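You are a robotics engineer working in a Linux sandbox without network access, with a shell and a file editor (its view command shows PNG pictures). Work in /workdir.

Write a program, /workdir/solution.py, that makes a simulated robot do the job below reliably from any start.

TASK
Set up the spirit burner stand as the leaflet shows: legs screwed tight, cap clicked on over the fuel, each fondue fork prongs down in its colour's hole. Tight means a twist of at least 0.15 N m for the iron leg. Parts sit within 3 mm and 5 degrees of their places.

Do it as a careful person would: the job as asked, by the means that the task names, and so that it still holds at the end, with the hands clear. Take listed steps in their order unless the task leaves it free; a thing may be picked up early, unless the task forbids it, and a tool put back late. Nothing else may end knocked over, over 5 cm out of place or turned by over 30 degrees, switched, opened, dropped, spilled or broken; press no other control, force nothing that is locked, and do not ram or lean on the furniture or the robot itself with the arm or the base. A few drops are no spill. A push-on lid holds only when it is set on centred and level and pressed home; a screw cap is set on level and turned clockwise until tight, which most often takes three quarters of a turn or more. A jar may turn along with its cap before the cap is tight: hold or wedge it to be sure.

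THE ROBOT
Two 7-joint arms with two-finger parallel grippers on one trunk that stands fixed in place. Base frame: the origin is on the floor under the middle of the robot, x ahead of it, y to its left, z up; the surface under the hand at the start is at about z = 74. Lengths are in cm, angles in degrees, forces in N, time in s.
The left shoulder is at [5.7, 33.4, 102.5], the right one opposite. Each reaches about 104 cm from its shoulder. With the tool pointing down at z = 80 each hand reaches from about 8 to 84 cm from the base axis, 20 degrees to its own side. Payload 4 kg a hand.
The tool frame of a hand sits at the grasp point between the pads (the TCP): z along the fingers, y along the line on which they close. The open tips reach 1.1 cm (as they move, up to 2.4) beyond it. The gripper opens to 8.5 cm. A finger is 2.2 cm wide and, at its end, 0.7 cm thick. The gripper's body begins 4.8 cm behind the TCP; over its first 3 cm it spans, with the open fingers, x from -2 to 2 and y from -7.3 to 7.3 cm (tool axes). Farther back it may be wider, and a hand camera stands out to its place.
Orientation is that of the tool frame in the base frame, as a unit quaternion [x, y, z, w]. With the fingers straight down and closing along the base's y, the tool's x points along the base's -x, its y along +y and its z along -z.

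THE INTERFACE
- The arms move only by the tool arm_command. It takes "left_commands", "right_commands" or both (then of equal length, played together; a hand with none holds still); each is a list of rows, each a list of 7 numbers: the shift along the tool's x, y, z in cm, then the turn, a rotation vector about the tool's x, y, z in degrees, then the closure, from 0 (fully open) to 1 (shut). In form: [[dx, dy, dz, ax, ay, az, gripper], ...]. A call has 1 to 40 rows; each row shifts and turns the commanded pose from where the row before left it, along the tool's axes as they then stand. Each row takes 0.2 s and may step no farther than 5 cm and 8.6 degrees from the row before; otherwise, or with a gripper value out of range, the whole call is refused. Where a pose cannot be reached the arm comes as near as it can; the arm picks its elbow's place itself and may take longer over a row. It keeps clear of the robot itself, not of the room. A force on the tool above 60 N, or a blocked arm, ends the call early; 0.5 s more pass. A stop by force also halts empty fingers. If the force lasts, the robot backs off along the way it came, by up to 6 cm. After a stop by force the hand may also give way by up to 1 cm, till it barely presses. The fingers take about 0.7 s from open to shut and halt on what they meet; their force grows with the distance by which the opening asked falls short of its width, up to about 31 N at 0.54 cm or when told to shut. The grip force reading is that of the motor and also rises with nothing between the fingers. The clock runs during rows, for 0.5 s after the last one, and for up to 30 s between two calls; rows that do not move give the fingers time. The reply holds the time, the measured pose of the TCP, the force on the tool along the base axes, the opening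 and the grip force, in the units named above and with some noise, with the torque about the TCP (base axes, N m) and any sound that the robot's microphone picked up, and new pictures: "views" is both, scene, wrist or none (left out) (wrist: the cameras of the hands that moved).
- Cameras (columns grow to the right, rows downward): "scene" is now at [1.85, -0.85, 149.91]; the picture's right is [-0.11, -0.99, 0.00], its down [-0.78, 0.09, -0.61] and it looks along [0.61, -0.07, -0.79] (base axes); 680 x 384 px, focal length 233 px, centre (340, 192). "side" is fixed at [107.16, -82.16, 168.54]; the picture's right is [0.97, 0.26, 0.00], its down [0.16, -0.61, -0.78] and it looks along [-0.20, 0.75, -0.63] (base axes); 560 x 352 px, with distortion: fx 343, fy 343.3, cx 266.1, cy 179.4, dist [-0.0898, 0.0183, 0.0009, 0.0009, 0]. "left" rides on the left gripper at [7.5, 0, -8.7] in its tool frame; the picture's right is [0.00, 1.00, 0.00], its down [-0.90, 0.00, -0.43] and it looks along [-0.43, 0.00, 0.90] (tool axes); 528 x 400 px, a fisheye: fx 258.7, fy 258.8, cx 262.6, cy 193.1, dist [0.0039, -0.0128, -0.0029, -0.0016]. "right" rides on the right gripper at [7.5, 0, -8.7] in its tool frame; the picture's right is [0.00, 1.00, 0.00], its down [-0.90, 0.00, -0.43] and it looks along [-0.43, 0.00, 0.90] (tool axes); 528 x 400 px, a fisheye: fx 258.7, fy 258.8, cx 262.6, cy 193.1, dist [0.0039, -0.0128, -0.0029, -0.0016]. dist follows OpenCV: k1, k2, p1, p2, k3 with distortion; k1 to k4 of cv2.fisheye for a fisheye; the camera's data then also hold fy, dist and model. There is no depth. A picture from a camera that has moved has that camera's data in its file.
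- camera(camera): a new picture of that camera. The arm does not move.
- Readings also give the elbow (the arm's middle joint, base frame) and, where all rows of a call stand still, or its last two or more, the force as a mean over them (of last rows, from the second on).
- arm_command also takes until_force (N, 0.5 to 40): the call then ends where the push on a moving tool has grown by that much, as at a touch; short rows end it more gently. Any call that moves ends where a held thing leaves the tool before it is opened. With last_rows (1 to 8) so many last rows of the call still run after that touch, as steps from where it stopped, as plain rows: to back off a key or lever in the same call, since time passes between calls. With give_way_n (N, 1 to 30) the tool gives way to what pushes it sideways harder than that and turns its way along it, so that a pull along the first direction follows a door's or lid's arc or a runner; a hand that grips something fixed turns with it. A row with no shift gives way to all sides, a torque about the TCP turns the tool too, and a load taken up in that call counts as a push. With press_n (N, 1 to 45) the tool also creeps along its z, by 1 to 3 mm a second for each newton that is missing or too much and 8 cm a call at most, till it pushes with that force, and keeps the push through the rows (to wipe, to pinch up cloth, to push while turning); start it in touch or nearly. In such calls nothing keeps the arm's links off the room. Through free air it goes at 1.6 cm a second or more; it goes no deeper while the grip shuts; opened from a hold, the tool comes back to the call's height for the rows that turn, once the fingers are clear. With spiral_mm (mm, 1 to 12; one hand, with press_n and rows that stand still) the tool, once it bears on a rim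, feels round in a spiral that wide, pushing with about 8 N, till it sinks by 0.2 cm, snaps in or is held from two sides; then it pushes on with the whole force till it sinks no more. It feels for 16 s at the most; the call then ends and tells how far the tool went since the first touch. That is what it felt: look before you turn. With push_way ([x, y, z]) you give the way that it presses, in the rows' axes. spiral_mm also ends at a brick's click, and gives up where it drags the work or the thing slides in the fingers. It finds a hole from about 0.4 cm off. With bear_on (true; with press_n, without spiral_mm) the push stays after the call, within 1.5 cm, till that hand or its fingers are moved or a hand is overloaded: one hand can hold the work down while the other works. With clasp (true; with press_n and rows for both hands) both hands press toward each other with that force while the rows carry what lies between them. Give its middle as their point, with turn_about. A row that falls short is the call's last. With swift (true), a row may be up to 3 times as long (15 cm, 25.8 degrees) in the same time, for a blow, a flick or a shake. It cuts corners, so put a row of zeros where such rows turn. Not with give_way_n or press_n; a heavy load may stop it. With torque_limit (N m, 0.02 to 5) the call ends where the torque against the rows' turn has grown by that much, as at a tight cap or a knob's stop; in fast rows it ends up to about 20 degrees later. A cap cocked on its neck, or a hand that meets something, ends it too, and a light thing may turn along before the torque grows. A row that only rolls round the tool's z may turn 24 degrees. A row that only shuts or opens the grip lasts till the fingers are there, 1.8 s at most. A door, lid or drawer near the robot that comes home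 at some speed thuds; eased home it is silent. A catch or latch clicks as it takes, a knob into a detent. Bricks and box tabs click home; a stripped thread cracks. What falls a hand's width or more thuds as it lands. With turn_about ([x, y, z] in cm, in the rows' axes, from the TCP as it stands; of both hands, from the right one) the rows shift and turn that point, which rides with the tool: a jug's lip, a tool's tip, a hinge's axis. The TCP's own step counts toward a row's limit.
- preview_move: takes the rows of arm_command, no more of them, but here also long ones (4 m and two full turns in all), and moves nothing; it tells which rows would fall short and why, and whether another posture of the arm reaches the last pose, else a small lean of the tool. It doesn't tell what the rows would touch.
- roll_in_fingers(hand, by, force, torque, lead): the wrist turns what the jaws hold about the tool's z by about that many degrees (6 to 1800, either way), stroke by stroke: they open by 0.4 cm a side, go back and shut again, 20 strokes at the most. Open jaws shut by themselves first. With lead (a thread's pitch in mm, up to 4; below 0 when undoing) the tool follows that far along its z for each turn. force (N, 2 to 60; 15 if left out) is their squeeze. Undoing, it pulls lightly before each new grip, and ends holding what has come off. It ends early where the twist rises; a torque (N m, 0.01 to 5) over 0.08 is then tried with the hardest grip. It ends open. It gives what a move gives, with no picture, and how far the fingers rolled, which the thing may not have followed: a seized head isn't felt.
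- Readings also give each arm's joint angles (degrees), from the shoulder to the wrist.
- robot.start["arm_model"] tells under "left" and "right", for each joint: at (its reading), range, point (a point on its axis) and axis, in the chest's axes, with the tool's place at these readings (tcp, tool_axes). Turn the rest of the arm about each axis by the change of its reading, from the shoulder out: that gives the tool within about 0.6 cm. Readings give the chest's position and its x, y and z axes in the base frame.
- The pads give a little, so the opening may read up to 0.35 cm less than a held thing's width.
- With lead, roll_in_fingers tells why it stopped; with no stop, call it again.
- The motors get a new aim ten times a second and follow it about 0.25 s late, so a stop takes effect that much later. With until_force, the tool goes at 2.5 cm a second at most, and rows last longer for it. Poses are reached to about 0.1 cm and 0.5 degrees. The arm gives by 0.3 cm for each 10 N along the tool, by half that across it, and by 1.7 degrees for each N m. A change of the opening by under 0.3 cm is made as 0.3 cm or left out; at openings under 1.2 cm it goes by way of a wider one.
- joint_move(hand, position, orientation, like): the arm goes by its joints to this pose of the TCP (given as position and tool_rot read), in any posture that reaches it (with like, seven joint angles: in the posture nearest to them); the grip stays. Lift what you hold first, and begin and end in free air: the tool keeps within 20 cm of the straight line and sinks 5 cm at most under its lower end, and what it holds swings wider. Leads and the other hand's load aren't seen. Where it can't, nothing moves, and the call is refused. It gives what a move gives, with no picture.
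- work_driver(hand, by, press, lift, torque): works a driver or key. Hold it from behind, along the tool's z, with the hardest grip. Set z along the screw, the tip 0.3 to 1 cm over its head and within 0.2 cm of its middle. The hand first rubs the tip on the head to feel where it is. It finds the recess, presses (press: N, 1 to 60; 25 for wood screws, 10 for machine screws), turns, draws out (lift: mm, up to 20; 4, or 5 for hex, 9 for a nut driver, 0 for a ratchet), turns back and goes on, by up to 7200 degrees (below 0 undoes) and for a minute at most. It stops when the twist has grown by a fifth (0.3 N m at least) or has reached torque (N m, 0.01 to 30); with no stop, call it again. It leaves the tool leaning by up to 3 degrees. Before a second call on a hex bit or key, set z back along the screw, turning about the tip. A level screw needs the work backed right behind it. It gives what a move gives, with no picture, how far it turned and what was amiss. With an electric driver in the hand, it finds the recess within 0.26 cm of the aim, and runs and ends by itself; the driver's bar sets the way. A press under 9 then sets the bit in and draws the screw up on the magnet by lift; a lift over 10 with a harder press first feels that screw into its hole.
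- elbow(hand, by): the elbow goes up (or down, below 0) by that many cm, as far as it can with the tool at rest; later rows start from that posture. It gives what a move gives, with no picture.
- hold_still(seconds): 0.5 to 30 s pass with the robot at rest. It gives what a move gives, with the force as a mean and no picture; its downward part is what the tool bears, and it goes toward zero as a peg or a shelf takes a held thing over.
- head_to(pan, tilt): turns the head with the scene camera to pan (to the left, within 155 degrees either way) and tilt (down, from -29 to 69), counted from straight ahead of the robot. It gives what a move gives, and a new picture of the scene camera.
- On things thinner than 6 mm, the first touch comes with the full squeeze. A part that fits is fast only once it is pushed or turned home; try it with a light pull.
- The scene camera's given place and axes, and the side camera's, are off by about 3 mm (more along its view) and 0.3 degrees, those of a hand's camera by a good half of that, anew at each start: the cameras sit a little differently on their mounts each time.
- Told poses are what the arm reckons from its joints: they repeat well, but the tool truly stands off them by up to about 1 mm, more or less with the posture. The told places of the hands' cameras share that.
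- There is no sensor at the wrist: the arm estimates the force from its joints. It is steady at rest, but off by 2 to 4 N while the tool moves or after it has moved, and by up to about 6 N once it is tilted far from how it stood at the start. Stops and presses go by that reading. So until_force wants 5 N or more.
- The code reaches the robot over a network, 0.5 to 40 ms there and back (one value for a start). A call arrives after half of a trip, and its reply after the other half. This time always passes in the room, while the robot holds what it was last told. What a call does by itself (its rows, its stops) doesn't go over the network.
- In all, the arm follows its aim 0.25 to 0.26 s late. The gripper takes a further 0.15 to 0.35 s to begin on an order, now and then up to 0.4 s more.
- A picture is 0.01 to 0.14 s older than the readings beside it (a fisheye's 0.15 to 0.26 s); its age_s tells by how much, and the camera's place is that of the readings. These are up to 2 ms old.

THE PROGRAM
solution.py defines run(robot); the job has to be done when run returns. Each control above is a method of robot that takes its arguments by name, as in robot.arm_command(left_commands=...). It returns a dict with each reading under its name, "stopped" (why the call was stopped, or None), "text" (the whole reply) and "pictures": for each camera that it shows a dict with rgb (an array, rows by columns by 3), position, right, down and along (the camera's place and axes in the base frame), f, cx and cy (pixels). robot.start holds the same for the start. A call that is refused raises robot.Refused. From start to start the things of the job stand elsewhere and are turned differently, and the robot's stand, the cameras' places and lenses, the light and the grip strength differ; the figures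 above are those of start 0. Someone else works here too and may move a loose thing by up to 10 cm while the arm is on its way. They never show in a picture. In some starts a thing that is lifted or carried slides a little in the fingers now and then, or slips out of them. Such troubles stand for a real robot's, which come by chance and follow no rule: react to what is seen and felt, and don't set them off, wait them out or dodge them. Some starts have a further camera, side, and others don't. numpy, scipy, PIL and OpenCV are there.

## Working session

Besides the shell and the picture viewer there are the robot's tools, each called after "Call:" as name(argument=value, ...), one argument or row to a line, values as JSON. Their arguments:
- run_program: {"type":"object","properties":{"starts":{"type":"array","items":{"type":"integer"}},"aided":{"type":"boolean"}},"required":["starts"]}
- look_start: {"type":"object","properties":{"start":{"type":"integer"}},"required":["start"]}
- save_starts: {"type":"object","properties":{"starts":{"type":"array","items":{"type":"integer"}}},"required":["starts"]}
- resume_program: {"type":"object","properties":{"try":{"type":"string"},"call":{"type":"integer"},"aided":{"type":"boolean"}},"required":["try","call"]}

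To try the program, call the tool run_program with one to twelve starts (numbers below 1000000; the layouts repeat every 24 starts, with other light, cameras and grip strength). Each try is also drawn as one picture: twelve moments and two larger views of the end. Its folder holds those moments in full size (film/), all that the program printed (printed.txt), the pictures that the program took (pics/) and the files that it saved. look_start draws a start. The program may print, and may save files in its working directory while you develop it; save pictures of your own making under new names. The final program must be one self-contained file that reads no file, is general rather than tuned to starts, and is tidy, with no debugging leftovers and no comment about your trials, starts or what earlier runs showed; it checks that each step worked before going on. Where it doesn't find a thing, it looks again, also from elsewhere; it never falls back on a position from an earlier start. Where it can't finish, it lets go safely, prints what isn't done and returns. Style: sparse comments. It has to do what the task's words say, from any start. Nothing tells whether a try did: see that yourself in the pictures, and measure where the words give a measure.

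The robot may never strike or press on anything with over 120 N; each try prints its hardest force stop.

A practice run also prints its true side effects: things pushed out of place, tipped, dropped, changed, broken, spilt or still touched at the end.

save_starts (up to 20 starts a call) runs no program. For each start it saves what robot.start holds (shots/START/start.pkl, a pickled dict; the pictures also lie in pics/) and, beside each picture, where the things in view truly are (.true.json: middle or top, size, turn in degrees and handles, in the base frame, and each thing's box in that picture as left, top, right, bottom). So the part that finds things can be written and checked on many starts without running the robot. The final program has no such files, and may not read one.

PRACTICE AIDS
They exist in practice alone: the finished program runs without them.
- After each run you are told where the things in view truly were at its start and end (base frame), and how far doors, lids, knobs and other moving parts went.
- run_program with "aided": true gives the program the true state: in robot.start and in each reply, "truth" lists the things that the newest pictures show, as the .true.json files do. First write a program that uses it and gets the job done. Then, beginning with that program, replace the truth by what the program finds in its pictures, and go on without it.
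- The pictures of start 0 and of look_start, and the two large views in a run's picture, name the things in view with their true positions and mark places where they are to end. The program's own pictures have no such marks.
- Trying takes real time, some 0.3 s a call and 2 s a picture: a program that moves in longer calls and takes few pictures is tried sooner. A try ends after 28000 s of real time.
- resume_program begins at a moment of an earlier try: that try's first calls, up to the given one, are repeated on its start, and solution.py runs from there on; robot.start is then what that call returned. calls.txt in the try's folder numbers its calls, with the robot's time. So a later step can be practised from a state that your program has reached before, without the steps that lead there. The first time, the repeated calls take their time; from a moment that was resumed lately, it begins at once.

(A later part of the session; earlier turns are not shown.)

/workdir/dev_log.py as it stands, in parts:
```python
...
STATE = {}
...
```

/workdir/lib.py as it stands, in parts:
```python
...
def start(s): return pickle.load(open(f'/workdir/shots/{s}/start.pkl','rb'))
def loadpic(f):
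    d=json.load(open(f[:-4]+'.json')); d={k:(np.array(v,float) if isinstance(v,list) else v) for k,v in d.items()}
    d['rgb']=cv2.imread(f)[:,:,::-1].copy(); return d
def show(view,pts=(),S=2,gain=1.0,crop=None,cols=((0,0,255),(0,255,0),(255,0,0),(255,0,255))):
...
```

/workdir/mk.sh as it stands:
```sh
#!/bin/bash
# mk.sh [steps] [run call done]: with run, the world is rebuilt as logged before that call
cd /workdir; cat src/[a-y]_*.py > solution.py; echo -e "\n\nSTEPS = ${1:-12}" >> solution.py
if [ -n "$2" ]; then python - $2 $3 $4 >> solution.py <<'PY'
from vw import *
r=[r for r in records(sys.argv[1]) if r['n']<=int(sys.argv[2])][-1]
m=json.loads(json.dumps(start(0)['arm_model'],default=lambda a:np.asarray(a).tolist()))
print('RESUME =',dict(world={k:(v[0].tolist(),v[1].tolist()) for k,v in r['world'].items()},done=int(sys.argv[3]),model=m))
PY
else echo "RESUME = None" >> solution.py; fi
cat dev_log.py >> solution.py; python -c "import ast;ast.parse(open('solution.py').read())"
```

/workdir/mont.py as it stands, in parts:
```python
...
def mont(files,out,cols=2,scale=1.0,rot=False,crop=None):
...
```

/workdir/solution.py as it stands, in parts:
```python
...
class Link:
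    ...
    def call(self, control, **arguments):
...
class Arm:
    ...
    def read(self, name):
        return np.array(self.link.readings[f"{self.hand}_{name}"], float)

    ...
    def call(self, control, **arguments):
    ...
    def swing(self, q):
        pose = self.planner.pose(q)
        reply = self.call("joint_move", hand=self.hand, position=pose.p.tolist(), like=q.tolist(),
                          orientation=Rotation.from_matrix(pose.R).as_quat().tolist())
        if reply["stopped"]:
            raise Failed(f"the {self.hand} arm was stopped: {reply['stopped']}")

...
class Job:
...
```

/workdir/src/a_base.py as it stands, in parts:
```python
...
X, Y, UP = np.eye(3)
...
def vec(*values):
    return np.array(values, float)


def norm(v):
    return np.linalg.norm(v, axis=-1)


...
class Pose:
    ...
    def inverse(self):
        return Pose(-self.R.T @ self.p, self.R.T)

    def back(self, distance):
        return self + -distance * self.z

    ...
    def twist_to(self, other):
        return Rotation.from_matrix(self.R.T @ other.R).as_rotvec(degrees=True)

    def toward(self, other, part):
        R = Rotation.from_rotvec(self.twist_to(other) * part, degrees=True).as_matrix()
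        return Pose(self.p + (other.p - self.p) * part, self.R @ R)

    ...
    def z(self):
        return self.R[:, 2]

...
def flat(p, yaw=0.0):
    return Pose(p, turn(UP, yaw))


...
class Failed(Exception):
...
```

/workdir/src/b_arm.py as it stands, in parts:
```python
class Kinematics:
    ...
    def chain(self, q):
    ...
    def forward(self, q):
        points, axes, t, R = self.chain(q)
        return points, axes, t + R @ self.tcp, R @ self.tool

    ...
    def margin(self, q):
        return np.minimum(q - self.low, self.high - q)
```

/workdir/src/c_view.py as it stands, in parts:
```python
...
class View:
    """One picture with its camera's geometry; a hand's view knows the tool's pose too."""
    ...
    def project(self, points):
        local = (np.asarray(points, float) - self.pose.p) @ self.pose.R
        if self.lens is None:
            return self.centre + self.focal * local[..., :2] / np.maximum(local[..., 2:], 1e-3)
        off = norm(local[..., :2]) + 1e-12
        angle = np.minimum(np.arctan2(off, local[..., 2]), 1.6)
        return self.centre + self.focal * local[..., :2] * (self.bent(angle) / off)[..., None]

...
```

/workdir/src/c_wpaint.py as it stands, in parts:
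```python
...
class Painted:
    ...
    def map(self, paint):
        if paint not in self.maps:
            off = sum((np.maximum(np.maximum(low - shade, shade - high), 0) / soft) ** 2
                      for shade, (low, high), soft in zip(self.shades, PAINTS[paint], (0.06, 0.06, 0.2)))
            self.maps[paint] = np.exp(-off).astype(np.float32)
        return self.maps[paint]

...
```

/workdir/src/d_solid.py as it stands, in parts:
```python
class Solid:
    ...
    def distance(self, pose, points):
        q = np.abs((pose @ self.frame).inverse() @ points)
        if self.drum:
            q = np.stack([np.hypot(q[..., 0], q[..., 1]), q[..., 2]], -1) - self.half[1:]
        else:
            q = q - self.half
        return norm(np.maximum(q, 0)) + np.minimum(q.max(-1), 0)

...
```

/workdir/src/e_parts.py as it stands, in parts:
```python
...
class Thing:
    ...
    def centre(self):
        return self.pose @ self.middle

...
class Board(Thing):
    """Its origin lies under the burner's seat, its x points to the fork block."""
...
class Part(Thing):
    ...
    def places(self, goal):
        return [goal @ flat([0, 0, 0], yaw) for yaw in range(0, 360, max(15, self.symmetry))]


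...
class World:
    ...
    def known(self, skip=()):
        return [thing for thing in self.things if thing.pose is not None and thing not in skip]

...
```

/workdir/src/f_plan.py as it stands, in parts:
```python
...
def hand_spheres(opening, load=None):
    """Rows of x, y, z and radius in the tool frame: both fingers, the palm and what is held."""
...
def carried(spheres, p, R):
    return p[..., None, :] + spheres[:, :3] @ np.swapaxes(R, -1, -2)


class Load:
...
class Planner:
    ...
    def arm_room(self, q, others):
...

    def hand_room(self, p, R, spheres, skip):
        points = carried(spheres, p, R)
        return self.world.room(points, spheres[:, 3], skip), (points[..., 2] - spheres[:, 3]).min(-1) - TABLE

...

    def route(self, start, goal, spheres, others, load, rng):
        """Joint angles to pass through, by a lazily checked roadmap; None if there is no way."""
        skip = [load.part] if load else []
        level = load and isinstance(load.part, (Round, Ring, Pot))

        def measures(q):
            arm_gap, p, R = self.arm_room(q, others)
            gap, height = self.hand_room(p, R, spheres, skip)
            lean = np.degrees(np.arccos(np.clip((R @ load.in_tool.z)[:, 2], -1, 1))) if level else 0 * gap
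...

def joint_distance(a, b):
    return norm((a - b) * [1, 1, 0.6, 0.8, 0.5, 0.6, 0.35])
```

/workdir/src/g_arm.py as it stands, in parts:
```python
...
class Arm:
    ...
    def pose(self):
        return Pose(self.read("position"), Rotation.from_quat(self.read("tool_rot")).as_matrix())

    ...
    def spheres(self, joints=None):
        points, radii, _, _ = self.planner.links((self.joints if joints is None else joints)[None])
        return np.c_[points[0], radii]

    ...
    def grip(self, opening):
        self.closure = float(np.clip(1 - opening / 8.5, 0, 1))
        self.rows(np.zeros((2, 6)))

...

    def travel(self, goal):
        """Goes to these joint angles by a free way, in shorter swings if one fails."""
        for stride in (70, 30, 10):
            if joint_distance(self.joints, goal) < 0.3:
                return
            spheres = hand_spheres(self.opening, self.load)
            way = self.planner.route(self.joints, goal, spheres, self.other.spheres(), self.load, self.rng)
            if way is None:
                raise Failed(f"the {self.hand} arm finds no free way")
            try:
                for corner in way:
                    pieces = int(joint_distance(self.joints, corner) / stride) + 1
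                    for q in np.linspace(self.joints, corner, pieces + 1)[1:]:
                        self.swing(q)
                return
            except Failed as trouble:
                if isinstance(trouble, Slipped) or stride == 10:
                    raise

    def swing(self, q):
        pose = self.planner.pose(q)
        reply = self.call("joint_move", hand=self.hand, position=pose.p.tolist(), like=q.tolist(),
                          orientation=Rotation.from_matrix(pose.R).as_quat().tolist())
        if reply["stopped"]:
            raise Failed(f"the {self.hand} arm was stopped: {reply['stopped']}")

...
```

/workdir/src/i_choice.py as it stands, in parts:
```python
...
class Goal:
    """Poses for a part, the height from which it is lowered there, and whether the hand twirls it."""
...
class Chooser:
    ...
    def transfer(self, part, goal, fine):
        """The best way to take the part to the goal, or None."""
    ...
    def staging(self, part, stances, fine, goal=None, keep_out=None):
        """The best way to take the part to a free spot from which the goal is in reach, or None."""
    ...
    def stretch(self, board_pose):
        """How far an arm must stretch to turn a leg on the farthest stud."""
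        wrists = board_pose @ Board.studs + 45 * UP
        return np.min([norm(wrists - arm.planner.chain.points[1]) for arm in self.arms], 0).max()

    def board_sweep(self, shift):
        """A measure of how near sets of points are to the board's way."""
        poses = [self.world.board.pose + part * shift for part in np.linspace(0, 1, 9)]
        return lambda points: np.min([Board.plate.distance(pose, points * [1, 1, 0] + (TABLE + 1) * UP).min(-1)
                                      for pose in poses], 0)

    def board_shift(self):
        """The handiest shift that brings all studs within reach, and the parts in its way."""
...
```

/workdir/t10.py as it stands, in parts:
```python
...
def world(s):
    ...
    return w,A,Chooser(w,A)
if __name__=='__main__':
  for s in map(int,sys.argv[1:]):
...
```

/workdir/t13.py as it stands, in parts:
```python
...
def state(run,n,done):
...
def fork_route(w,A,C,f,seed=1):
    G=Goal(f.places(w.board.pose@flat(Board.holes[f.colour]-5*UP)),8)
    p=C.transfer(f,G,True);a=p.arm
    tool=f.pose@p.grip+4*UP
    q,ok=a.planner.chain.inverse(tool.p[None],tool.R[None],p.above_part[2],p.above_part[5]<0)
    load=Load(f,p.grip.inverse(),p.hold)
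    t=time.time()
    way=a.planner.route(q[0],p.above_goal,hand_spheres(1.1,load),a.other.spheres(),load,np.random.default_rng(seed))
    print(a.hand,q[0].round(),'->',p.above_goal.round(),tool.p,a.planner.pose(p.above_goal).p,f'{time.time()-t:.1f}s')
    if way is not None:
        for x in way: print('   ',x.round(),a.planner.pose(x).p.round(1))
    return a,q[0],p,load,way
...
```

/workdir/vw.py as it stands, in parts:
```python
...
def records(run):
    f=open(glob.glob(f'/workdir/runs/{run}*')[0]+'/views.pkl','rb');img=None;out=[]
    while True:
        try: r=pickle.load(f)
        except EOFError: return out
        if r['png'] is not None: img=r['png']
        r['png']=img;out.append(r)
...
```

```bash
cd /workdir && python - <<'E'
from t13 import *
import io,contextlib
w,A,C=state('020_start4',610,8)
f=w.forks[0];R=vw.records('020_start4');r=[r for r in R if r['n']==610][0];T=Pose(*r['tool'])
load=Load(f,T.inverse()@Pose(*r['pose']),None);a=A[0];P=a.planner
q0=P.chain.inverse(T.p[None],T.R[None],-30,False)[0][0];q1=vec(16,30,-30,96,71,57,77)
S=hand_spheres(1.1,load)
for seed in range(25):
    way=P.route(q0,q1,S,a.other.spheres(),load,np.random.default_rng(seed))
    if way is None: print('none');continue
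    pts=np.r_[[q0],way];o=[]
    for x,y in zip(pts,pts[1:]):
        q=np.linspace(x,y,200);_,_,p,Rr=P.chain.forward(q)
        sp=carried(S,p,Rr);g=min((s.distance(w.pot.pose,sp.reshape(-1,3)).reshape(200,-1)-S[:,3]).min() for s in w.pot.solids)
        o.append(f'{np.abs(y-x).max():.0f}/{joint_distance(x,y):.0f}:{g:.1f}')
    print(seed,o)
E
```

```text
0 ['81/43:6.6', '112/60:2.1']
1 ['128/59:4.4', '65/44:2.5']
2 ['138/65:4.6', '55/42:3.2']
3 ['141/64:3.5', '52/38:2.2']
4 ['97/48:4.9', '96/54:2.7']
5 ['53/31:5.3', '140/64:3.0']
none
7 ['133/61:3.9', '59/41:2.3']
8 ['83/42:5.4', '109/62:2.3']
9 ['148/67:3.4', '45/37:2.5']
10 ['92/48:4.9', '101/49:2.1']
11 ['105/51:5.3', '87/50:2.2']
12 ['146/66:3.7', '47/38:2.6']
none
14 ['147/66:3.0', '46/35:2.0']
15 ['94/47:5.9', '99/54:2.3']
16 ['147/66:3.6', '46/38:2.6']
17 ['46/26:5.3', '60/41:5.2', '86/34:2.2']
18 ['118/55:2.4', '67/28:2.3', '16/17:2.8']
19 ['93/45:3.2', '91/37:2.7', '18/19:3.0']
20 ['146/66:3.3', '47/36:2.3']
21 ['81/41:4.5', '111/46:2.6', '15/16:4.1']
22 ['94/45:2.9', '79/32:3.8', '23/25:2.6']
23 ['153/68:3.6', '40/38:3.1']
none
```

```bash
cd /workdir && python - <<'E' > /tmp/way.txt
from t13 import *
w,A,C=state('020_start4',610,8)
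f=w.forks[0];R=vw.records('020_start4');r=[r for r in R if r['n']==610][0];T=Pose(*r['tool'])
load=Load(f,T.inverse()@Pose(*r['pose']),None);a=A[0];P=a.planner
q0=P.chain.inverse(T.p[None],T.R[None],-30,False)[0][0];q1=vec(16,30,-30,96,71,57,77)
S=hand_spheres(1.1,load)
way=P.route(q0,q1,S,a.other.spheres(),load,np.random.default_rng(10))
print('WAY =',way.round(2).tolist())
E
cat /tmp/way.txt; ./mk.sh 12 020_start4 610 8; cat /tmp/way.txt >> solution.py; cat >> solution.py <<'E'
def run(robot):
    robot.start.setdefault("arm_model", RESUME["model"])
    job = STATE["job"] = Job(robot); STATE["link"] = job.link; arm = job.arms[0]; arm.closure = 1
    for q in WAY:
        arm.swing(np.array(q)); print(arm.joints, arm.read("force"), job.link.readings["clock"])
        job.link.call("camera", camera="scene")
E
```

```text
WAY = [[33.21, 35.92, -35.35, 64.67, 60.4, 75.84, -23.75], [16.0, 30.0, -30.0, 96.0, 71.0, 57.0, 77.0]]
```

Call:
resume_program(
  try="020_start4",
  call=610,
  aided=true,
)

```text
start 4: the program ran to its end; ended at 1210 s after 4 calls; force stops 0; side effects: fs fork red is still touched; picture: runs/022_start4/film.png
truly, at the start (base frame, cm): fondue board middle [59.6, 3.6, 77.5], turned 99.0 degrees; burner cup middle [55.0, -43.0, 75.2], turned -16.0 degrees; fuel tin middle [76.5, -41.8, 75.4], turned -121.0 degrees; pot ring middle [42.6, 35.4, 74.7], turned -13.0 degrees; small caquelon middle [75.9, 34.2, 77.4], turned -88.0 degrees; red dipping fork middle [61.9, -17.4, 76.1], turned -83.0 degrees; yellow dipping fork middle [62.4, -21.6, 76.1], turned -83.0 degrees; green dipping fork middle [62.9, -25.8, 76.1], turned -83.0 degrees; blue dipping fork middle [63.4, -29.9, 76.1], turned -83.0 degrees; iron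 leg middle [31.8, 8.0, 75.3], turned 48.0 degrees; iron leg middle [57.6, 35.7, 75.3], turned -67.0 degrees; iron leg middle [76.9, 13.4, 75.3], turned 9.0 degrees; burner cap middle [82.4, -27.8, 75.1], turned 145.0 degrees; fork rest middle [60.6, -23.9, 75.0], turned -83.0 degrees
truly, at the end (base frame, cm): fondue board middle [59.0, 3.5, 77.5], turned 96.0 degrees; burner cup middle [59.5, -0.2, 77.2], turned 23.0 degrees; fuel tin middle [59.5, -0.1, 77.8], turned -80.0 degrees; pot ring middle [59.4, -0.2, 85.3], turned 96.0 degrees; small caquelon middle [60.9, 0.4, 92.4], turned -35.0 degrees; red dipping fork middle [61.6, 11.8, 95.8], turned 123.0 degrees; yellow dipping fork middle [62.4, -21.6, 76.1], turned -83.0 degrees; green dipping fork middle [62.9, -25.8, 76.1], turned -83.0 degrees; blue dipping fork middle [63.4, -29.9, 76.1], turned -83.0 degrees; iron leg middle [63.2, -5.4, 80.7], turned -138.0 degrees; iron leg middle [53.1, -0.9, 80.7], turned 39.0 degrees; iron leg middle [62.0, 5.7, 80.7], turned -43.0 degrees; burner cap middle [59.5, -0.2, 78.5], turned -165.0 degrees; leaflet middle [93.9, 4.5, 87.3], turned -90.0 degrees
[ 32.2  36.6 -37.8  64.4  62.   77.  -24.5] [ 0.3  0.1 -5.9] 1203.1
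[ 16.2  29.8 -29.9  95.6  70.2  56.7  76.7] [ 2.1 -7.4 -1.4] 1210.0
```

View /workdir/runs/022_start4/film.png

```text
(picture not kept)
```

```bash
cd /workdir && ls runs/022_start4/film runs/022_start4/pics; python - <<'E'
from t13 import *
w,A,C=state('020_start4',610,8)
f=w.forks[0];R=vw.records('020_start4');r=[r for r in R if r['n']==610][0];T=Pose(*r['tool'])
it=T.inverse()@Pose(*r['pose']);P=A[0].planner
print(it.p,it.z)
for q in np.linspace([32.2,36.6,-37.8,64.4,62.,77.,-24.5],[16.2,29.8,-29.9,95.6,70.2,56.7,76.7],11):
    t=P.pose(q);F=t@it;print(t.p.round(1),F.p.round(1),F.z.round(2),min(s.distance(w.pot.pose,F@f.skin).min() for s in w.pot.solids).round(1))
E
```

```text
runs/022_start4/film:
00_0s.png
01_39s.png
02_76s.png
03_111s.png
04_158s.png
05_222s.png
06_308s.png
07_527s.png
08_835s.png
09_1013s.png
10_1184s.png
11_1210s.png

runs/022_start4/pics:
665_left.json
665_left.png
667_scene.json
667_scene.png
669_scene.json
669_scene.png
[10.893 -0.043 12.965] [-0.707  0.002 -0.707]
[ 59.5  -5.2 110.8] [ 73.8 -12.1 104.9] [-0.84  0.46  0.28] 13.4
[ 60.4  -3.5 110.1] [ 73.6 -11.4 103. ] [-0.77  0.53  0.36] 11.4
[ 61.1  -1.8 109.2] [ 73.2 -10.2 100.8] [-0.69  0.57  0.45] 9.0
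[ 61.8   0.1 108.4] [72.5 -8.6 98.5] [-0.6   0.58  0.54] 6.3
[ 62.3   1.9 107.5] [71.6 -6.6 96.1] [-0.51  0.57  0.64] 3.6
[ 62.7   3.8 106.5] [70.6 -4.  93.7] [-0.42  0.53  0.74] 1.9
[ 63.    5.8 105.5] [69.4 -1.  91.4] [-0.32  0.47  0.82] 2.7
[ 63.2   7.8 104.5] [68.1  2.4 89.2] [-0.23  0.38  0.9 ] 2.0
[ 63.2   9.8 103.4] [66.8  6.1 87.3] [-0.15  0.27  0.95] 2.9
[ 63.   11.9 102.3] [65.5 10.1 85.7] [-0.07  0.15  0.99] 4.9
[ 62.7  14.  101.2] [64.1 14.2 84.3] [-0.    0.02  1.  ] 8.2
```

```bash
cd /workdir && python - <<'E'
from t13 import *
w,A,C=state('020_start4',610,8);ims=[]
for n in (667,669):
    v=View(loadpic(f'runs/022_start4/pics/{n}_scene.png'))
    ims.append(show(v,[w.pot.pose@w.pot.skin],5,1.0,(v.project(w.pot.centre[None])[0]+[0,-20],70)))
mont(ims,'v/a.png',2)
E
```

```text
(no output)
```

View /workdir/v/a.png

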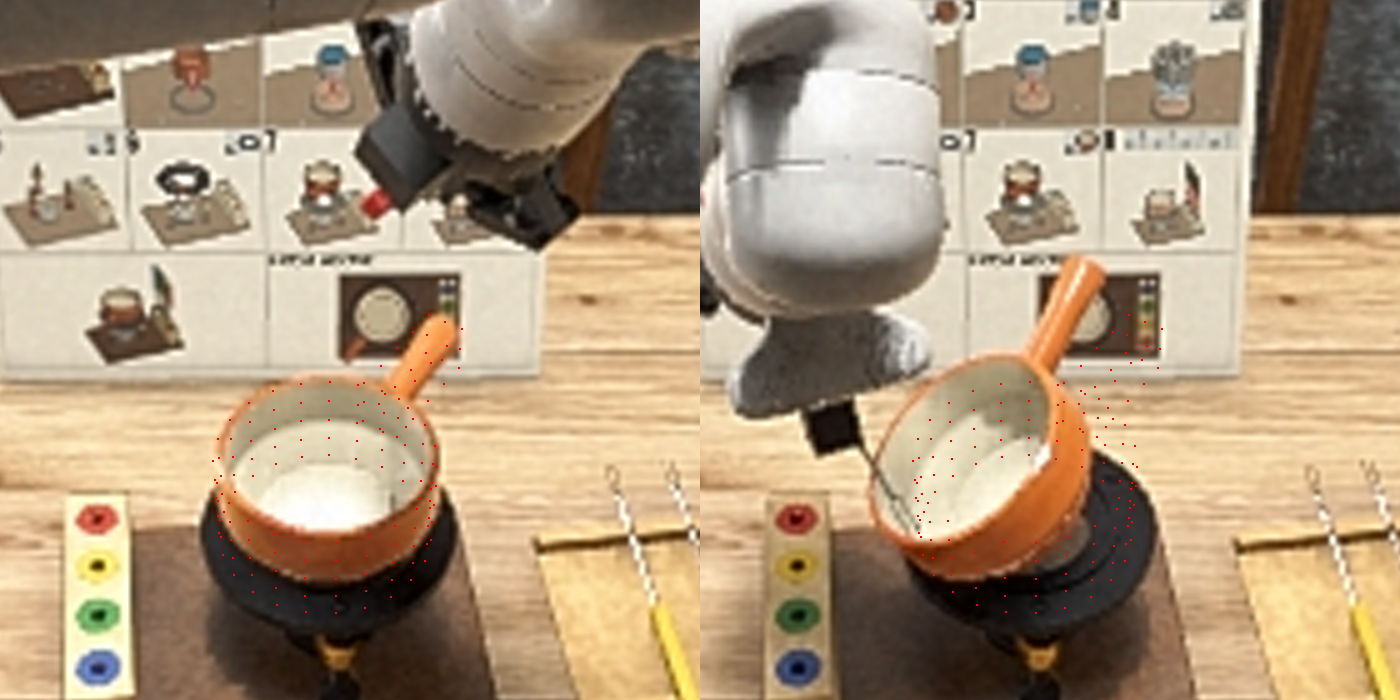

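```bash
cd /workdir && python - <<'E'
from t13 import *
w,A,C=state('020_start4',610,8)
f=w.forks[0];R=vw.records('020_start4');r=[r for r in R if r['n']==610][0];T=Pose(*r['tool'])
it=T.inverse()@Pose(*r['pose']);P=A[0].planner
a,b=vec(32.2,36.6,-37.8,64.4,62.,77.,-24.5),vec(16.2,29.8,-29.9,95.6,70.2,56.7,76.7)
def rep(name,poses): print(name,[f'{norm((t@it).p[:2]-w.pot.pose.p[:2]):.1f}/{(t@it).p[2]:.0f}' for t in poses])
S=np.linspace(0,1,11)[3:]
rep('joint',[P.pose(a+(b-a)*s) for s in S])
rep('cart ',[P.pose(a).toward(P.pose(b),s) for s in S])
for lead in(-.1,-.05,.05,.1): rep(f'q7{lead}',[P.pose(a+(b-a)*np.clip(s+lead*np.eye(7)[6],0,1)) for s in S])
E
grep -n "joint_move\|joint-lin\|linear" -r exp1.py t*.py | head
```

```text
joint ['15.5/99', '13.7/96', '11.7/94', '9.9/91', '8.9/89', '9.5/87', '11.7/86', '15.0/84']
cart  ['13.7/97', '11.5/95', '9.2/93', '7.4/91', '7.0/89', '8.5/87', '11.4/85', '15.0/84']
q7-0.1 ['16.5/100', '15.0/97', '13.2/95', '11.4/93', '10.0/90', '9.7/88', '11.0/86', '13.7/84']
q7-0.05 ['16.0/99', '14.3/97', '12.5/94', '10.6/92', '9.4/90', '9.6/88', '11.3/86', '14.3/84']
q70.05 ['15.0/98', '13.0/95', '11.0/93', '9.2/91', '8.6/89', '9.6/87', '12.3/86', '15.0/84']
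q70.1 ['14.4/97', '12.3/95', '10.2/93', '8.6/90', '8.3/89', '9.9/87', '12.9/85', '15.0/84']
```

```bash
cd /workdir && ls runs/021_start3/film; cat runs/021_start3/calls.txt | tr '\n' ';'
```

```text
00_0s.png
01_7s.png
02_13s.png
03_20s.png
04_20s.png
05_35s.png
06_42s.png
07_50s.png
08_56s.png
09_69s.png
10_78s.png
11_83s.png
1 1.0 s arm_command;2 2.0 s hold_still;3 2.1 s camera;4 2.9 s arm_command;5 3.9 s hold_still;6 3.9 s camera;7 7.0 s joint_move;8 10.0 s joint_move;9 13.0 s joint_move;10 16.0 s joint_move;11 19.1 s joint_move;12 20.1 s head_to;13 20.2 s camera;14 21.2 s hold_still;15 21.3 s camera;16 22.4 s hold_still;17 22.4 s camera;18 34.8 s joint_move;19 41.9 s joint_move;20 45.9 s joint_move;21 49.7 s joint_move;22 56.3 s joint_move;23 60.0 s joint_move;24 62.3 s joint_move;25 64.3 s joint_move;26 66.0 s joint_move;27 67.2 s joint_move;28 68.9 s joint_move;29 69.8 s joint_move;30 73.5 s joint_move;31 77.8 s joint_move;32 80.4 s joint_move;33 82.7 s joint_move;
```

```bash
cd /workdir && ./mk.sh 12 020_start4 610 8; cat /tmp/way.txt >> solution.py; cat >> solution.py <<'E'
def run(robot):
    robot.start.setdefault("arm_model", RESUME["model"])
    job = STATE["job"] = Job(robot); STATE["link"] = job.link; arm = job.arms[0]; arm.closure = 1
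    for q in np.linspace(*WAY, 7):
        arm.swing(np.array(q)); r = job.link.call("camera", camera="scene")
        print(arm.joints - q, arm.pose.p - arm.planner.pose(q).p, arm.read("force"), [t["centre"] for t in r["truth"] if t["name"].startswith(("red", "small"))], arm.planner.pose(q) @ [10.893 - 7.78, 0, 12.965 - 7.78])
E
```

```text
(no output)
```

Call:
resume_program(
  try="020_start4",
  call=610,
  aided=true,
)

```text
start 4: the program ran to its end; ended at 1213 s after 14 calls; force stops 0; side effects: fs fork red is still touched; picture: runs/023_start4/film.png
truly, at the start (base frame, cm): fondue board middle [59.6, 3.6, 77.5], turned 99.0 degrees; burner cup middle [55.0, -43.0, 75.2], turned -16.0 degrees; fuel tin middle [76.5, -41.8, 75.4], turned -121.0 degrees; pot ring middle [42.6, 35.4, 74.7], turned -13.0 degrees; small caquelon middle [75.9, 34.2, 77.4], turned -88.0 degrees; red dipping fork middle [61.9, -17.4, 76.1], turned -83.0 degrees; yellow dipping fork middle [62.4, -21.6, 76.1], turned -83.0 degrees; green dipping fork middle [62.9, -25.8, 76.1], turned -83.0 degrees; blue dipping fork middle [63.4, -29.9, 76.1], turned -83.0 degrees; iron leg middle [31.8, 8.0, 75.3], turned 48.0 degrees; iron leg middle [57.6, 35.7, 75.3], turned -67.0 degrees; iron leg middle [76.9, 13.4, 75.3], turned 9.0 degrees; burner cap middle [82.4, -27.8, 75.1], turned 145.0 degrees; fork rest middle [60.6, -23.9, 75.0], turned -83.0 degrees
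truly, at the end (base frame, cm): fondue board middle [59.0, 3.5, 77.5], turned 96.0 degrees; burner cup middle [59.5, -0.2, 77.2], turned 23.0 degrees; pot ring middle [59.4, -0.2, 85.3], turned 96.0 degrees; small caquelon middle [62.3, -2.1, 88.9], turned -34.0 degrees; red dipping fork middle [64.0, 14.8, 95.2], turned 111.0 degrees; yellow dipping fork middle [62.4, -21.6, 76.1], turned -83.0 degrees; green dipping fork middle [62.9, -25.8, 76.1], turned -83.0 degrees; blue dipping fork middle [63.4, -29.9, 76.1], turned -83.0 degrees; iron leg middle [63.2, -5.4, 80.7], turned -138.0 degrees; iron leg middle [53.1, -0.9, 80.7], turned 39.0 degrees; iron leg middle [62.0, 5.6, 80.7], turned -43.0 degrees; burner cap middle [59.5, -0.2, 78.5], turned -165.0 degrees; leaflet middle [93.9, 4.5, 87.3], turned -90.0 degrees
[-1.01  0.68 -2.45 -0.27  1.6   1.16 -0.75] [ 0.03 -0.01 -0.04] [ 0.3  0.1 -5.9] [[62.3, -2.1, 88.9], [64.5, -7.2, 108.2]] [ 64.51  -7.07 108.05]
[-1.04  0.37 -2.24  0.21  1.43  0.7  -0.74] [ 0.   -0.01  0.04] [ 0.9 -1.8 -3.7] [[62.3, -2.1, 88.9], [65.3, -4.5, 106.3]] [ 65.43  -4.38 106.09]
[-0.97  0.45 -2.03 -0.21  0.97  1.04 -0.33] [ 0.   -0.   -0.01] [ 0.  -1.9 -4.8] [[62.3, -2.1, 88.9], [65.8, -1.4, 104.0]] [ 65.92  -1.26 103.92]
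[ 0.89 -0.26  1.47 -0.14 -0.9  -0.32  0.07] [ 0.01  0.04 -0.03] [ 0.4 -1.8 -2.7] [[62.3, -2.1, 88.9], [65.9, 2.2, 101.7]] [ 66.01   2.29 101.63]
[-0.14  0.03 -0.22 -0.06  0.03  0.22 -0.12] [-0.03  0.06  0.03] [ 1.6 -1.7 -3.7] [[62.3, -2.1, 88.9], [65.6, 6.2, 99.4]] [65.73  6.23 99.35]
[-0.27  0.11 -0.41 -0.18 -0.13  0.26  0.09] [-0.01 -0.02  0.02] [ 1.1 -1.6 -4.4] [[62.3, -2.1, 88.9], [64.9, 10.3, 97.2]] [65.09 10.48 97.17]
[-0.1  0.  -0.2  0.2  0.4  0.1 -0.3] [0.04 0.04 0.  ] [ 1.3 -1.7 -4.6] [[62.3, -2.1, 88.9], [64.0, 14.8, 95.2]] [64.15 14.93 95.15]
```

```bash
cd /workdir && cat > t14.py <<'E'
# collects route problems over all layouts -> routes.pkl ; with arg 'run' benchmarks them
from t10 import *
def ik(a,T,q): return a.planner.chain.inverse(T.p[None],T.R[None],q[2],q[5]<0)[0][0]
def problems(s):
    w,A,C=world(s);out=[]
    if C.stretch(w.board.pose)>72.2:
        sh,hit=C.board_shift()
        for part in hit:
            p=C.staging(part,part.laid,False,keep_out=C.board_sweep(sh));part.pose=p.goal
        w.board.pose=w.board.pose+sh
    B=w.board.pose
    steps=[(w.cup,flat([0,0,2]),9),(w.tin,flat([0,0,2.4]),9),(w.cap,flat([0,0,3.4]),9),*[(l,flat(p),5.5) for l,p in zip(w.legs,Board.studs)],(w.ring,flat([0,0,10.5]),4.5),(w.pot,flat([0,0,11.32],230),4.5),*[(f,flat(Board.holes[f.colour]-5*UP),8) for f in w.forks]]
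    snap=lambda:{t.name:(t.pose.p,t.pose.R) for t in w.known()}
    def move(part,p):
        a=p.arm;h=A.index(a);g=(p.grip.p,p.grip.R)
        out.append((s,h,snap(),a.planner.parked,p.above_part,p.hold.gape,None,None))
        out.append((s,h,snap(),ik(a,part.pose@p.grip+4*UP,p.above_part),p.above_goal,p.hold.width,part.name,g))
        part.pose=p.goal
        out.append((s,h,snap(),ik(a,(part.pose@p.grip).back(6),p.above_goal),a.planner.parked,min(p.hold.width+part.play,p.hold.gape),None,None))
    for part,home,rise in steps:
        tw=isinstance(part,Leg);G=Goal(part.places(B@home),rise,tw)
        for hop in range(3):
            ly=tw and part.pose.z[2]<.7
            p=None if ly else C.transfer(part,G,True)
            if p: move(part,p);break
            p=C.staging(part,part.stood if tw else part.laid,ly,G)
            if not p and ly: p=C.staging(part,part.laid,False)
            if not p: print(s,part.name,'FAIL');break
            move(part,p)
        part.pose=B@home
    return out
def solve(pr,seed=0,cache={}):
    s,h,P,q0,q1,op,name,g=pr
    if s not in cache: cache.clear();cache[s]=world(s)
    w,A,C=cache[s];a=A[h]
    for t in w.things: t.pose=Pose(*P[t.name]) if t.name in P else None
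    load=name and Load([t for t in w.things if t.name==name][0],Pose(*g).inverse(),None)
    return a,a.planner.route(q0,q1,hand_spheres(op,load),a.other.spheres(),load,np.random.default_rng(seed))
if __name__=='__main__':
    from multiprocessing import Pool
    if sys.argv[1]=='make':
        pickle.dump(sum(Pool(2).map(problems,range(24),1),[]),open('routes.pkl','wb'))
    else:
        PR=pickle.load(open('routes.pkl','rb'))[::int(sys.argv[2])]
        def one(pr):
            t=time.process_time();a,way=solve(pr);t=time.process_time()-t
            if way is None: return t,None,0,0
            return t,len(way),np.abs(np.diff(np.r_[[pr[3]],way],axis=0)).max(1).sum()/20,max(a.planner.pose(q).p[2] for q in way)
        R=Pool(2).map(one,PR,20)
        print('fails',[(i,p[0],p[6]) for i,(p,r) in enumerate(zip(PR,R)) if r[1] is None])
        for k in (None,'cup','tin','cap','leg','ring','caq','fork'):
            r=np.array([r for p,r in zip(PR,R) if r[1] is not None and (p[6] is None if k is None else p[6] and k in p[6])],float)
            print(k,len(r),'mean cpu,n,time,top',r.mean(0).round(1),'max',r.max(0).round(1))
E
export OMP_NUM_THREADS=1 OPENBLAS_NUM_THREADS=1; time python t14.py make; time python t14.py run 2
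```

```text
fails [(53, 1, 'green fork'), (56, 1, 'blue fork'), (74, 2, 'red fork'), (77, 2, 'yellow fork'), (104, 3, 'yellow fork'), (107, 3, 'blue fork'), (128, 4, 'yellow fork'), (131, 4, 'blue fork'), (152, 5, 'red fork'), (212, 7, 'red fork'), (245, 8, 'green fork'), (320, 11, 'red fork'), (404, 14, 'red fork'), (431, 15, 'yellow fork'), (434, 15, 'blue fork'), (452, 16, 'caquelon'), (455, 16, 'yellow fork'), (458, 16, 'blue fork'), (462, 17, None), (512, 18, 'yellow fork'), (566, 20, 'green fork'), (569, 20, 'blue fork'), (611, 22, 'caquelon'), (614, 22, 'yellow fork'), (617, 22, 'blue fork'), (641, 23, 'green fork')]
None 429 mean cpu,n,time,top [ 0.   1.2  5.7 98.9] max [  0.2   3.   14.2 120. ]
cup 14 mean cpu,n,time,top [ 0.   1.4  2.4 88.1] max [ 0.1  2.   5.  88.9]
tin 13 mean cpu,n,time,top [ 0.   1.5  2.5 89.5] max [ 0.2  2.   5.6 92.5]
cap 12 mean cpu,n,time,top [ 0.   1.2  2.5 88.9] max [ 0.   2.   3.5 91.9]
leg 81 mean cpu,n,time,top [ 0.1  1.6  4.5 89.3] max [  1.    3.    9.9 102.6]
ring 14 mean cpu,n,time,top [ 0.1  2.   3.2 91.5] max [ 0.2  2.   5.7 93.2]
caq 8 mean cpu,n,time,top [ 0.   1.8  5.8 96.6] max [  0.1   2.   12.1 105.3]
fork 47 mean cpu,n,time,top [ 0.2  1.9  6.7 90.8] max [  4.2   3.   12.  108.8]
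real	1m32.494s
user	2m29.960s
sys	0m0.538s

real	1m37.566s
user	2m35.018s
sys	0m1.150s
```

```bash
cd /workdir && python - <<'E'
def sub(f,a,b):
    s=open(f).read(); assert s.count(a)==1,(f,a,s.count(a)); open(f,'w').write(s.replace(a,b))
s=open('src/f_plan.py').read()
i=s.index('    def route(self');j=s.index('def joint_distance')
s=s[:i].rstrip()+'''


class Roadmap:
    """Ways between two postures, through postures around them; each link is checked when first needed."""

    def __init__(self, planner, start, goal, spheres, others, load):
        self.planner, self.spheres, self.others, self.load = planner, spheres, others, load
        self.nodes, self.known = np.array([start, goal]), {}
        self.at_ends, self.ends = self.measures(self.nodes)
        self.wanted = vec(10, 1, 3 if load else 9, self.at_ends[:, 3].min() - 6)

    def measures(self, q):
        """The hand's and the arm's room, the height over the table and how level the load is; the tool's place."""
        arm_gap, p, R = self.planner.arm_room(q, self.others)
        gap, height = self.planner.hand_room(p, R, self.spheres, [self.load.part] if self.load else [], 10.0)
        lean = np.zeros(len(q))
        if self.load and isinstance(self.load.part, (Round, Ring, Pot)):
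            lean = np.degrees(np.arccos(np.clip((R @ self.load.in_tool.z)[:, 2], -1, 1)))
        return np.c_[gap, arm_gap, height, -lean], p

    def room(self, q):
        """The hand's room in each posture, 0 in a bad one; less is asked near the ends."""
        found, p = self.measures(q)
        ramps = self.at_ends + vec(-0.3, -0.3, -0.3, 99) + vec(0.12, 0.05, 0.3, 0) * norm(p[:, None] - self.ends)[..., None]
        enough = found >= np.minimum(self.wanted, ramps.min(1))
        return np.where(enough[:, 0], 10, found[:, 0]) * enough[:, 1:].all(1)

    def link(self, i, j):
        return np.linspace(self.nodes[i], self.nodes[j], int(joint_distance(self.nodes[i], self.nodes[j]) / 1.5) + 3)

    def add(self, p, R, swivel, flip):
        chain = self.planner.chain
        q, exact = chain.inverse(p, R, swivel, flip)
        q = q[exact & (chain.margin(q).min(1) > 3) & (np.abs(q[:, 5]) > 8) & (np.abs(p[:, 1]) < 64)]
        self.nodes = np.r_[self.nodes, q[self.room(q) > 1] if len(q) else q]

    def add_exits(self, q):
        """Postures above one, and back along its fingers."""
        pose = self.planner.pose(q)
        p = np.array([pose.back(back).p + up * UP for back in (0, 6, 12) for up in (0, 4, 9, 15, 22, 30)][1:])
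        self.add(p, np.broadcast_to(pose.R, (len(p), 3, 3)), q[2], q[5] < 0)

    def scatter(self, count, rng):
        """Postures above and around the straight way between the ends."""
        start, goal = self.nodes[:2]
        a, b = self.planner.pose(start), self.planner.pose(goal)
        part, turned = np.clip(rng.uniform(-0.3, 1.3, count) + rng.normal(0, 0.15, (2, count)), 0, 1)
        wild = (rng.random(count) < 0.6) * rng.random(count)
        p = a.p + part[:, None] * (b.p - a.p) + wild[:, None] * rng.normal(0, 14, (count, 3)) * [1, 1, 0]
        p[:, 2] = np.minimum(p[:, 2] + 34 * rng.random(count) ** 2, 122)
        R = np.where((rng.random(count) < 0.5)[:, None, None],
                     a.R @ Rotation.from_rotvec(turned[:, None] * a.twist_to(b), degrees=True).as_matrix(),
                     self.planner.chain.forward(start + turned[:, None] * (goal - start))[3])
        R = Rotation.from_rotvec((wild ** 2 * rng.uniform(-4, 4, count))[:, None] * UP).as_matrix() @ R
        swivel = start[2] + part * (goal[2] - start[2]) + wild * rng.normal(0, 25, count)
        self.add(p, R, swivel, np.where(rng.random(count) < part, goal[5], start[5]) < 0)

    def shortest(self, least):
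        """The nodes of the shortest way with that much room, or None."""
        length = joint_distance(self.nodes[:, None], self.nodes)
        length = 12 + length + length ** 2 / 300
        length[:, self.room(self.nodes) < least] = np.inf
        for (i, j), room in self.known.items():
            length[i, j] = length[j, i] = length[i, j] if room >= least else np.inf
        for _ in range(60):
            before = dijkstra(length, indices=1, return_predecessors=True)[1]
            if before[0] < 0:
                break
            way = [0]
            while way[-1] != 1:
                way.append(before[way[-1]])
            for i, j in zip(way, way[1:]):
                if (i, j) not in self.known:
                    self.known[i, j] = self.room(self.link(i, j)).min()
                if self.known[i, j] < least:
                    length[i, j] = length[j, i] = np.inf
                    near = joint_distance(self.nodes[:, None], self.nodes[[i, j]]) < 25
                    length[np.ix_(near[:, 0], near[:, 1])] += 5
                    length[np.ix_(near[:, 1], near[:, 0])] += 5
                    break
            else:
                return way
        return None

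    def stops(self, way):
        """Postures along the way, the closer together the less room there is: a long swing strays."""
        found = []
        for i, j in zip(way, way[1:]):
            q = self.link(i, j)
            stride = 6 + 5 * np.clip((self.measures(q)[0][:, :3] + [0, 6, 0]).min(1), 0, 10)
            done = np.r_[0, np.cumsum(joint_distance(q[0], q[1]) / stride[1:])]
            parts = np.interp(np.linspace(0, done[-1], int(done[-1]) + 2)[1:], done, np.linspace(0, 1, len(q)))
            found += list(q[0] + parts[:, None] * (q[-1] - q[0]))
        return found

    def route(self, rng):
        self.add_exits(self.nodes[0])
        self.add_exits(self.nodes[1])
        for least, count in ((4, 100), (4, 200), (3, 200), (2, 200), (2, 200), (1.5, 300), (1.2, 300)):
            self.scatter(count, rng)
            way = self.shortest(least)
            if way:
                return self.stops(way)
        return None


'''+s[j:]
s=s.replace('''    def hand_room(self, p, R, spheres, skip):
        points = carried(spheres, p, R)
        return self.world.room(points, spheres[:, 3], skip),''','''    def hand_room(self, p, R, spheres, skip, most=4.0):
        points = carried(spheres, p, R)
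        return self.world.room(points, spheres[:, 3], skip, most),''')
open('src/f_plan.py','w').write(s)
s=open('src/g_arm.py').read()
i=s.index('    def travel(self');j=s.index('    def swing')
s=s[:i]+'''    def travel(self, goal):
        """Goes to these joint angles by a free way; where a swing fails, by another."""
        for attempt in range(4):
            if joint_distance(self.joints, goal) < 0.3:
                return
            spheres = hand_spheres(self.opening, self.load)
            way = Roadmap(self.planner, self.joints, goal, spheres, self.other.spheres(), self.load).route(self.rng)
            if way is None:
                raise Failed(f"the {self.hand} arm finds no free way")
            try:
                for stop in way:
                    for q in np.linspace(self.joints, stop, attempt + 2)[1:]:
                        self.swing(q)
                return
            except Failed as trouble:
                if isinstance(trouble, Slipped) or attempt == 3:
                    raise

'''+s[j:]
open('src/g_arm.py','w').write(s)
sub('t14.py',"a.planner.route(q0,q1,hand_spheres(op,load),a.other.spheres(),load,np.random.default_rng(seed))","Roadmap(a.planner,q0,q1,hand_spheres(op,load),a.other.spheres(),load).route(np.random.default_rng(seed))")
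E
export OMP_NUM_THREADS=1 OPENBLAS_NUM_THREADS=1; time python t14.py run 2
```

```text
fails [(53, 1, 'green fork'), (77, 2, 'yellow fork'), (452, 16, 'caquelon'), (569, 20, 'blue fork'), (611, 22, 'caquelon')]
None 430 mean cpu,n,time,top [  0.1   2.9   5.7 104.4] max [  1.4   6.   13.3 122. ]
cup 14 mean cpu,n,time,top [ 0.1  2.4  3.1 96.1] max [  0.3   4.    5.  110.8]
tin 13 mean cpu,n,time,top [ 0.1  2.2  3.1 97.3] max [  0.2   4.    5.6 108.1]
cap 12 mean cpu,n,time,top [ 0.1  2.1  3.5 93.5] max [  0.1   3.    9.1 103.8]
leg 81 mean cpu,n,time,top [ 0.1  2.6  5.  95.9] max [  0.5   4.    9.8 109. ]
ring 14 mean cpu,n,time,top [  0.1   2.1   3.9 100.1] max [  0.1   3.    5.7 108.3]
caq 8 mean cpu,n,time,top [ 0.1  2.9  5.9 96.5] max [ 0.1  4.  12.1 99.9]
fork 67 mean cpu,n,time,top [  0.8   3.7   7.1 103.1] max [  7.    8.   11.7 122. ]
real	1m15.682s
user	2m1.575s
sys	0m0.768s
```

```bash
cd /workdir && python - <<'E'
def sub(f,a,b):
    s=open(f).read(); assert s.count(a)==1,(f,a,s.count(a)); open(f,'w').write(s.replace(a,b))
f='src/f_plan.py'
sub(f,'''    def link(self, i, j):
        return np.linspace(self.nodes[i], self.nodes[j], int(joint_distance(self.nodes[i], self.nodes[j]) / 1.5) + 3)

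''','')
sub(f,'self.room(self.link(i, j)).min()','self.room(joint_line(*self.nodes[[i, j]])).min()')
sub(f,'''            else:
                return way
        return None
''','''            else:
                return self.nodes[way]
        return None

    def tightened(self, way, least):
        for i in [*range(1, len(way) - 1)] * 2:
            direct = joint_line(way[i - 1], way[i + 1])
            pull = direct[np.argmin(joint_distance(direct, way[i]))] - way[i]
            for corner in way[i] + vec(0.7, 0.45, 0.2)[:, None] * pull:
                if self.room(np.r_[joint_line(way[i - 1], corner), joint_line(corner, way[i + 1])]).min() >= least:
                    way[i] = corner
                    break
        return way
''')
sub(f,'''        for i, j in zip(way, way[1:]):
            q = self.link(i, j)
''','''        for q in map(joint_line, way, way[1:]):
''')
sub(f,'''            if way:
                return self.stops(way)''','''            if way is not None:
                return self.stops(self.tightened(way, least))''')
sub(f,"The nodes of the shortest way","The corners of the shortest way")
open(f,'a').write('''

def joint_line(a, b):
    return np.linspace(a, b, int(joint_distance(a, b) / 1.5) + 3)
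''')
E
export OMP_NUM_THREADS=1 OPENBLAS_NUM_THREADS=1; time python t14.py run 2; python - <<'E'
from t14 import *
PR=pickle.load(open('routes.pkl','rb'))[::2]
for i in (53,77,452,569,611):
    pr=PR[i];a,way=solve(pr);P=a.planner
    print(pr[0],pr[6],a.hand,pr[3].round(),P.pose(pr[3]).p.round(),pr[4].round(),P.pose(pr[4]).p.round(),way is None)
    load=Load([t for t in a.world.things if t.name==pr[6]][0],Pose(*pr[7]).inverse(),None)
    R=Roadmap(P,pr[3],pr[4],hand_spheres(pr[5],load),a.other.spheres(),load);print(R.at_ends.round(1).tolist())
E
```

```text
fails [(53, 1, 'green fork'), (77, 2, 'yellow fork'), (452, 16, 'caquelon'), (569, 20, 'blue fork'), (611, 22, 'caquelon')]
None 430 mean cpu,n,time,top [  0.1   2.9   5.7 103.7] max [  1.3   6.   13.3 122. ]
cup 14 mean cpu,n,time,top [ 0.1  2.3  2.7 91.1] max [ 0.3  4.   5.  99.9]
tin 13 mean cpu,n,time,top [ 0.1  2.5  2.8 93.4] max [  0.3   4.    5.6 107.6]
cap 12 mean cpu,n,time,top [ 0.1  2.1  3.  90.2] max [ 0.1  3.   7.3 95.1]
leg 81 mean cpu,n,time,top [ 0.1  2.8  4.8 92.5] max [  0.6   5.    9.8 109. ]
ring 14 mean cpu,n,time,top [ 0.1  2.1  3.4 94.4] max [ 0.2  3.   5.7 99.8]
caq 8 mean cpu,n,time,top [ 0.1  2.9  5.8 95.8] max [ 0.2  4.  12.1 98.3]
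fork 67 mean cpu,n,time,top [  0.9   3.7   6.9 100.8] max [  6.9   8.   11.7 122. ]
1 green fork left [-39.  56. -30. 104. -32.  47. 134.] [49. 25. 81.] [ 51.  44. -30.  67.  57.  93.  61.] [ 46.  -8. 101.] True
[[3.6, 4.0, 4.0, -0.0], [2.7, 4.0, 10.0, -0.0]]
2 yellow fork left [  3.  69. -30.  34.  28.  81.  -2.] [74. 21. 82.] [ 27.  54. -30.  74.  28.  59.  29.] [49. -6. 81.] True
[[3.9, 4.0, 5.5, -0.0], [1.3, 4.0, 4.0, -0.0]]
16 caquelon left [  -7.   71.  -30.   26. -152.  -74.    1.] [83. 34. 84.] [ 24.  58. -30.  32.  24. 105.  -7.] [57.  2. 96.] True
[[10.0, 4.0, 4.0, -0.0], [3.9, 4.0, 15.8, -0.0]]
20 blue fork right [-31.  40. -30. 102.  27.  45. -12.] [ 50. -42.  82.] [ 33.  69. -30.  38.  29.  78. -51.] [58. 12. 81.] True
[[4.0, 4.0, 5.5, -0.0], [4.2, 4.0, 4.0, -0.0]]
22 caquelon left [ -5.  72. -30.  27.  40.  63. 150.] [89. 36. 84.] [  9.  55. -30.  43.   3.  97. -63.] [57.  6. 96.] True
[[10.0, 4.0, 4.0, -0.0], [3.9, 4.0, 15.8, -0.0]]
real	1m19.193s
user	2m12.120s
sys	0m0.725s
```

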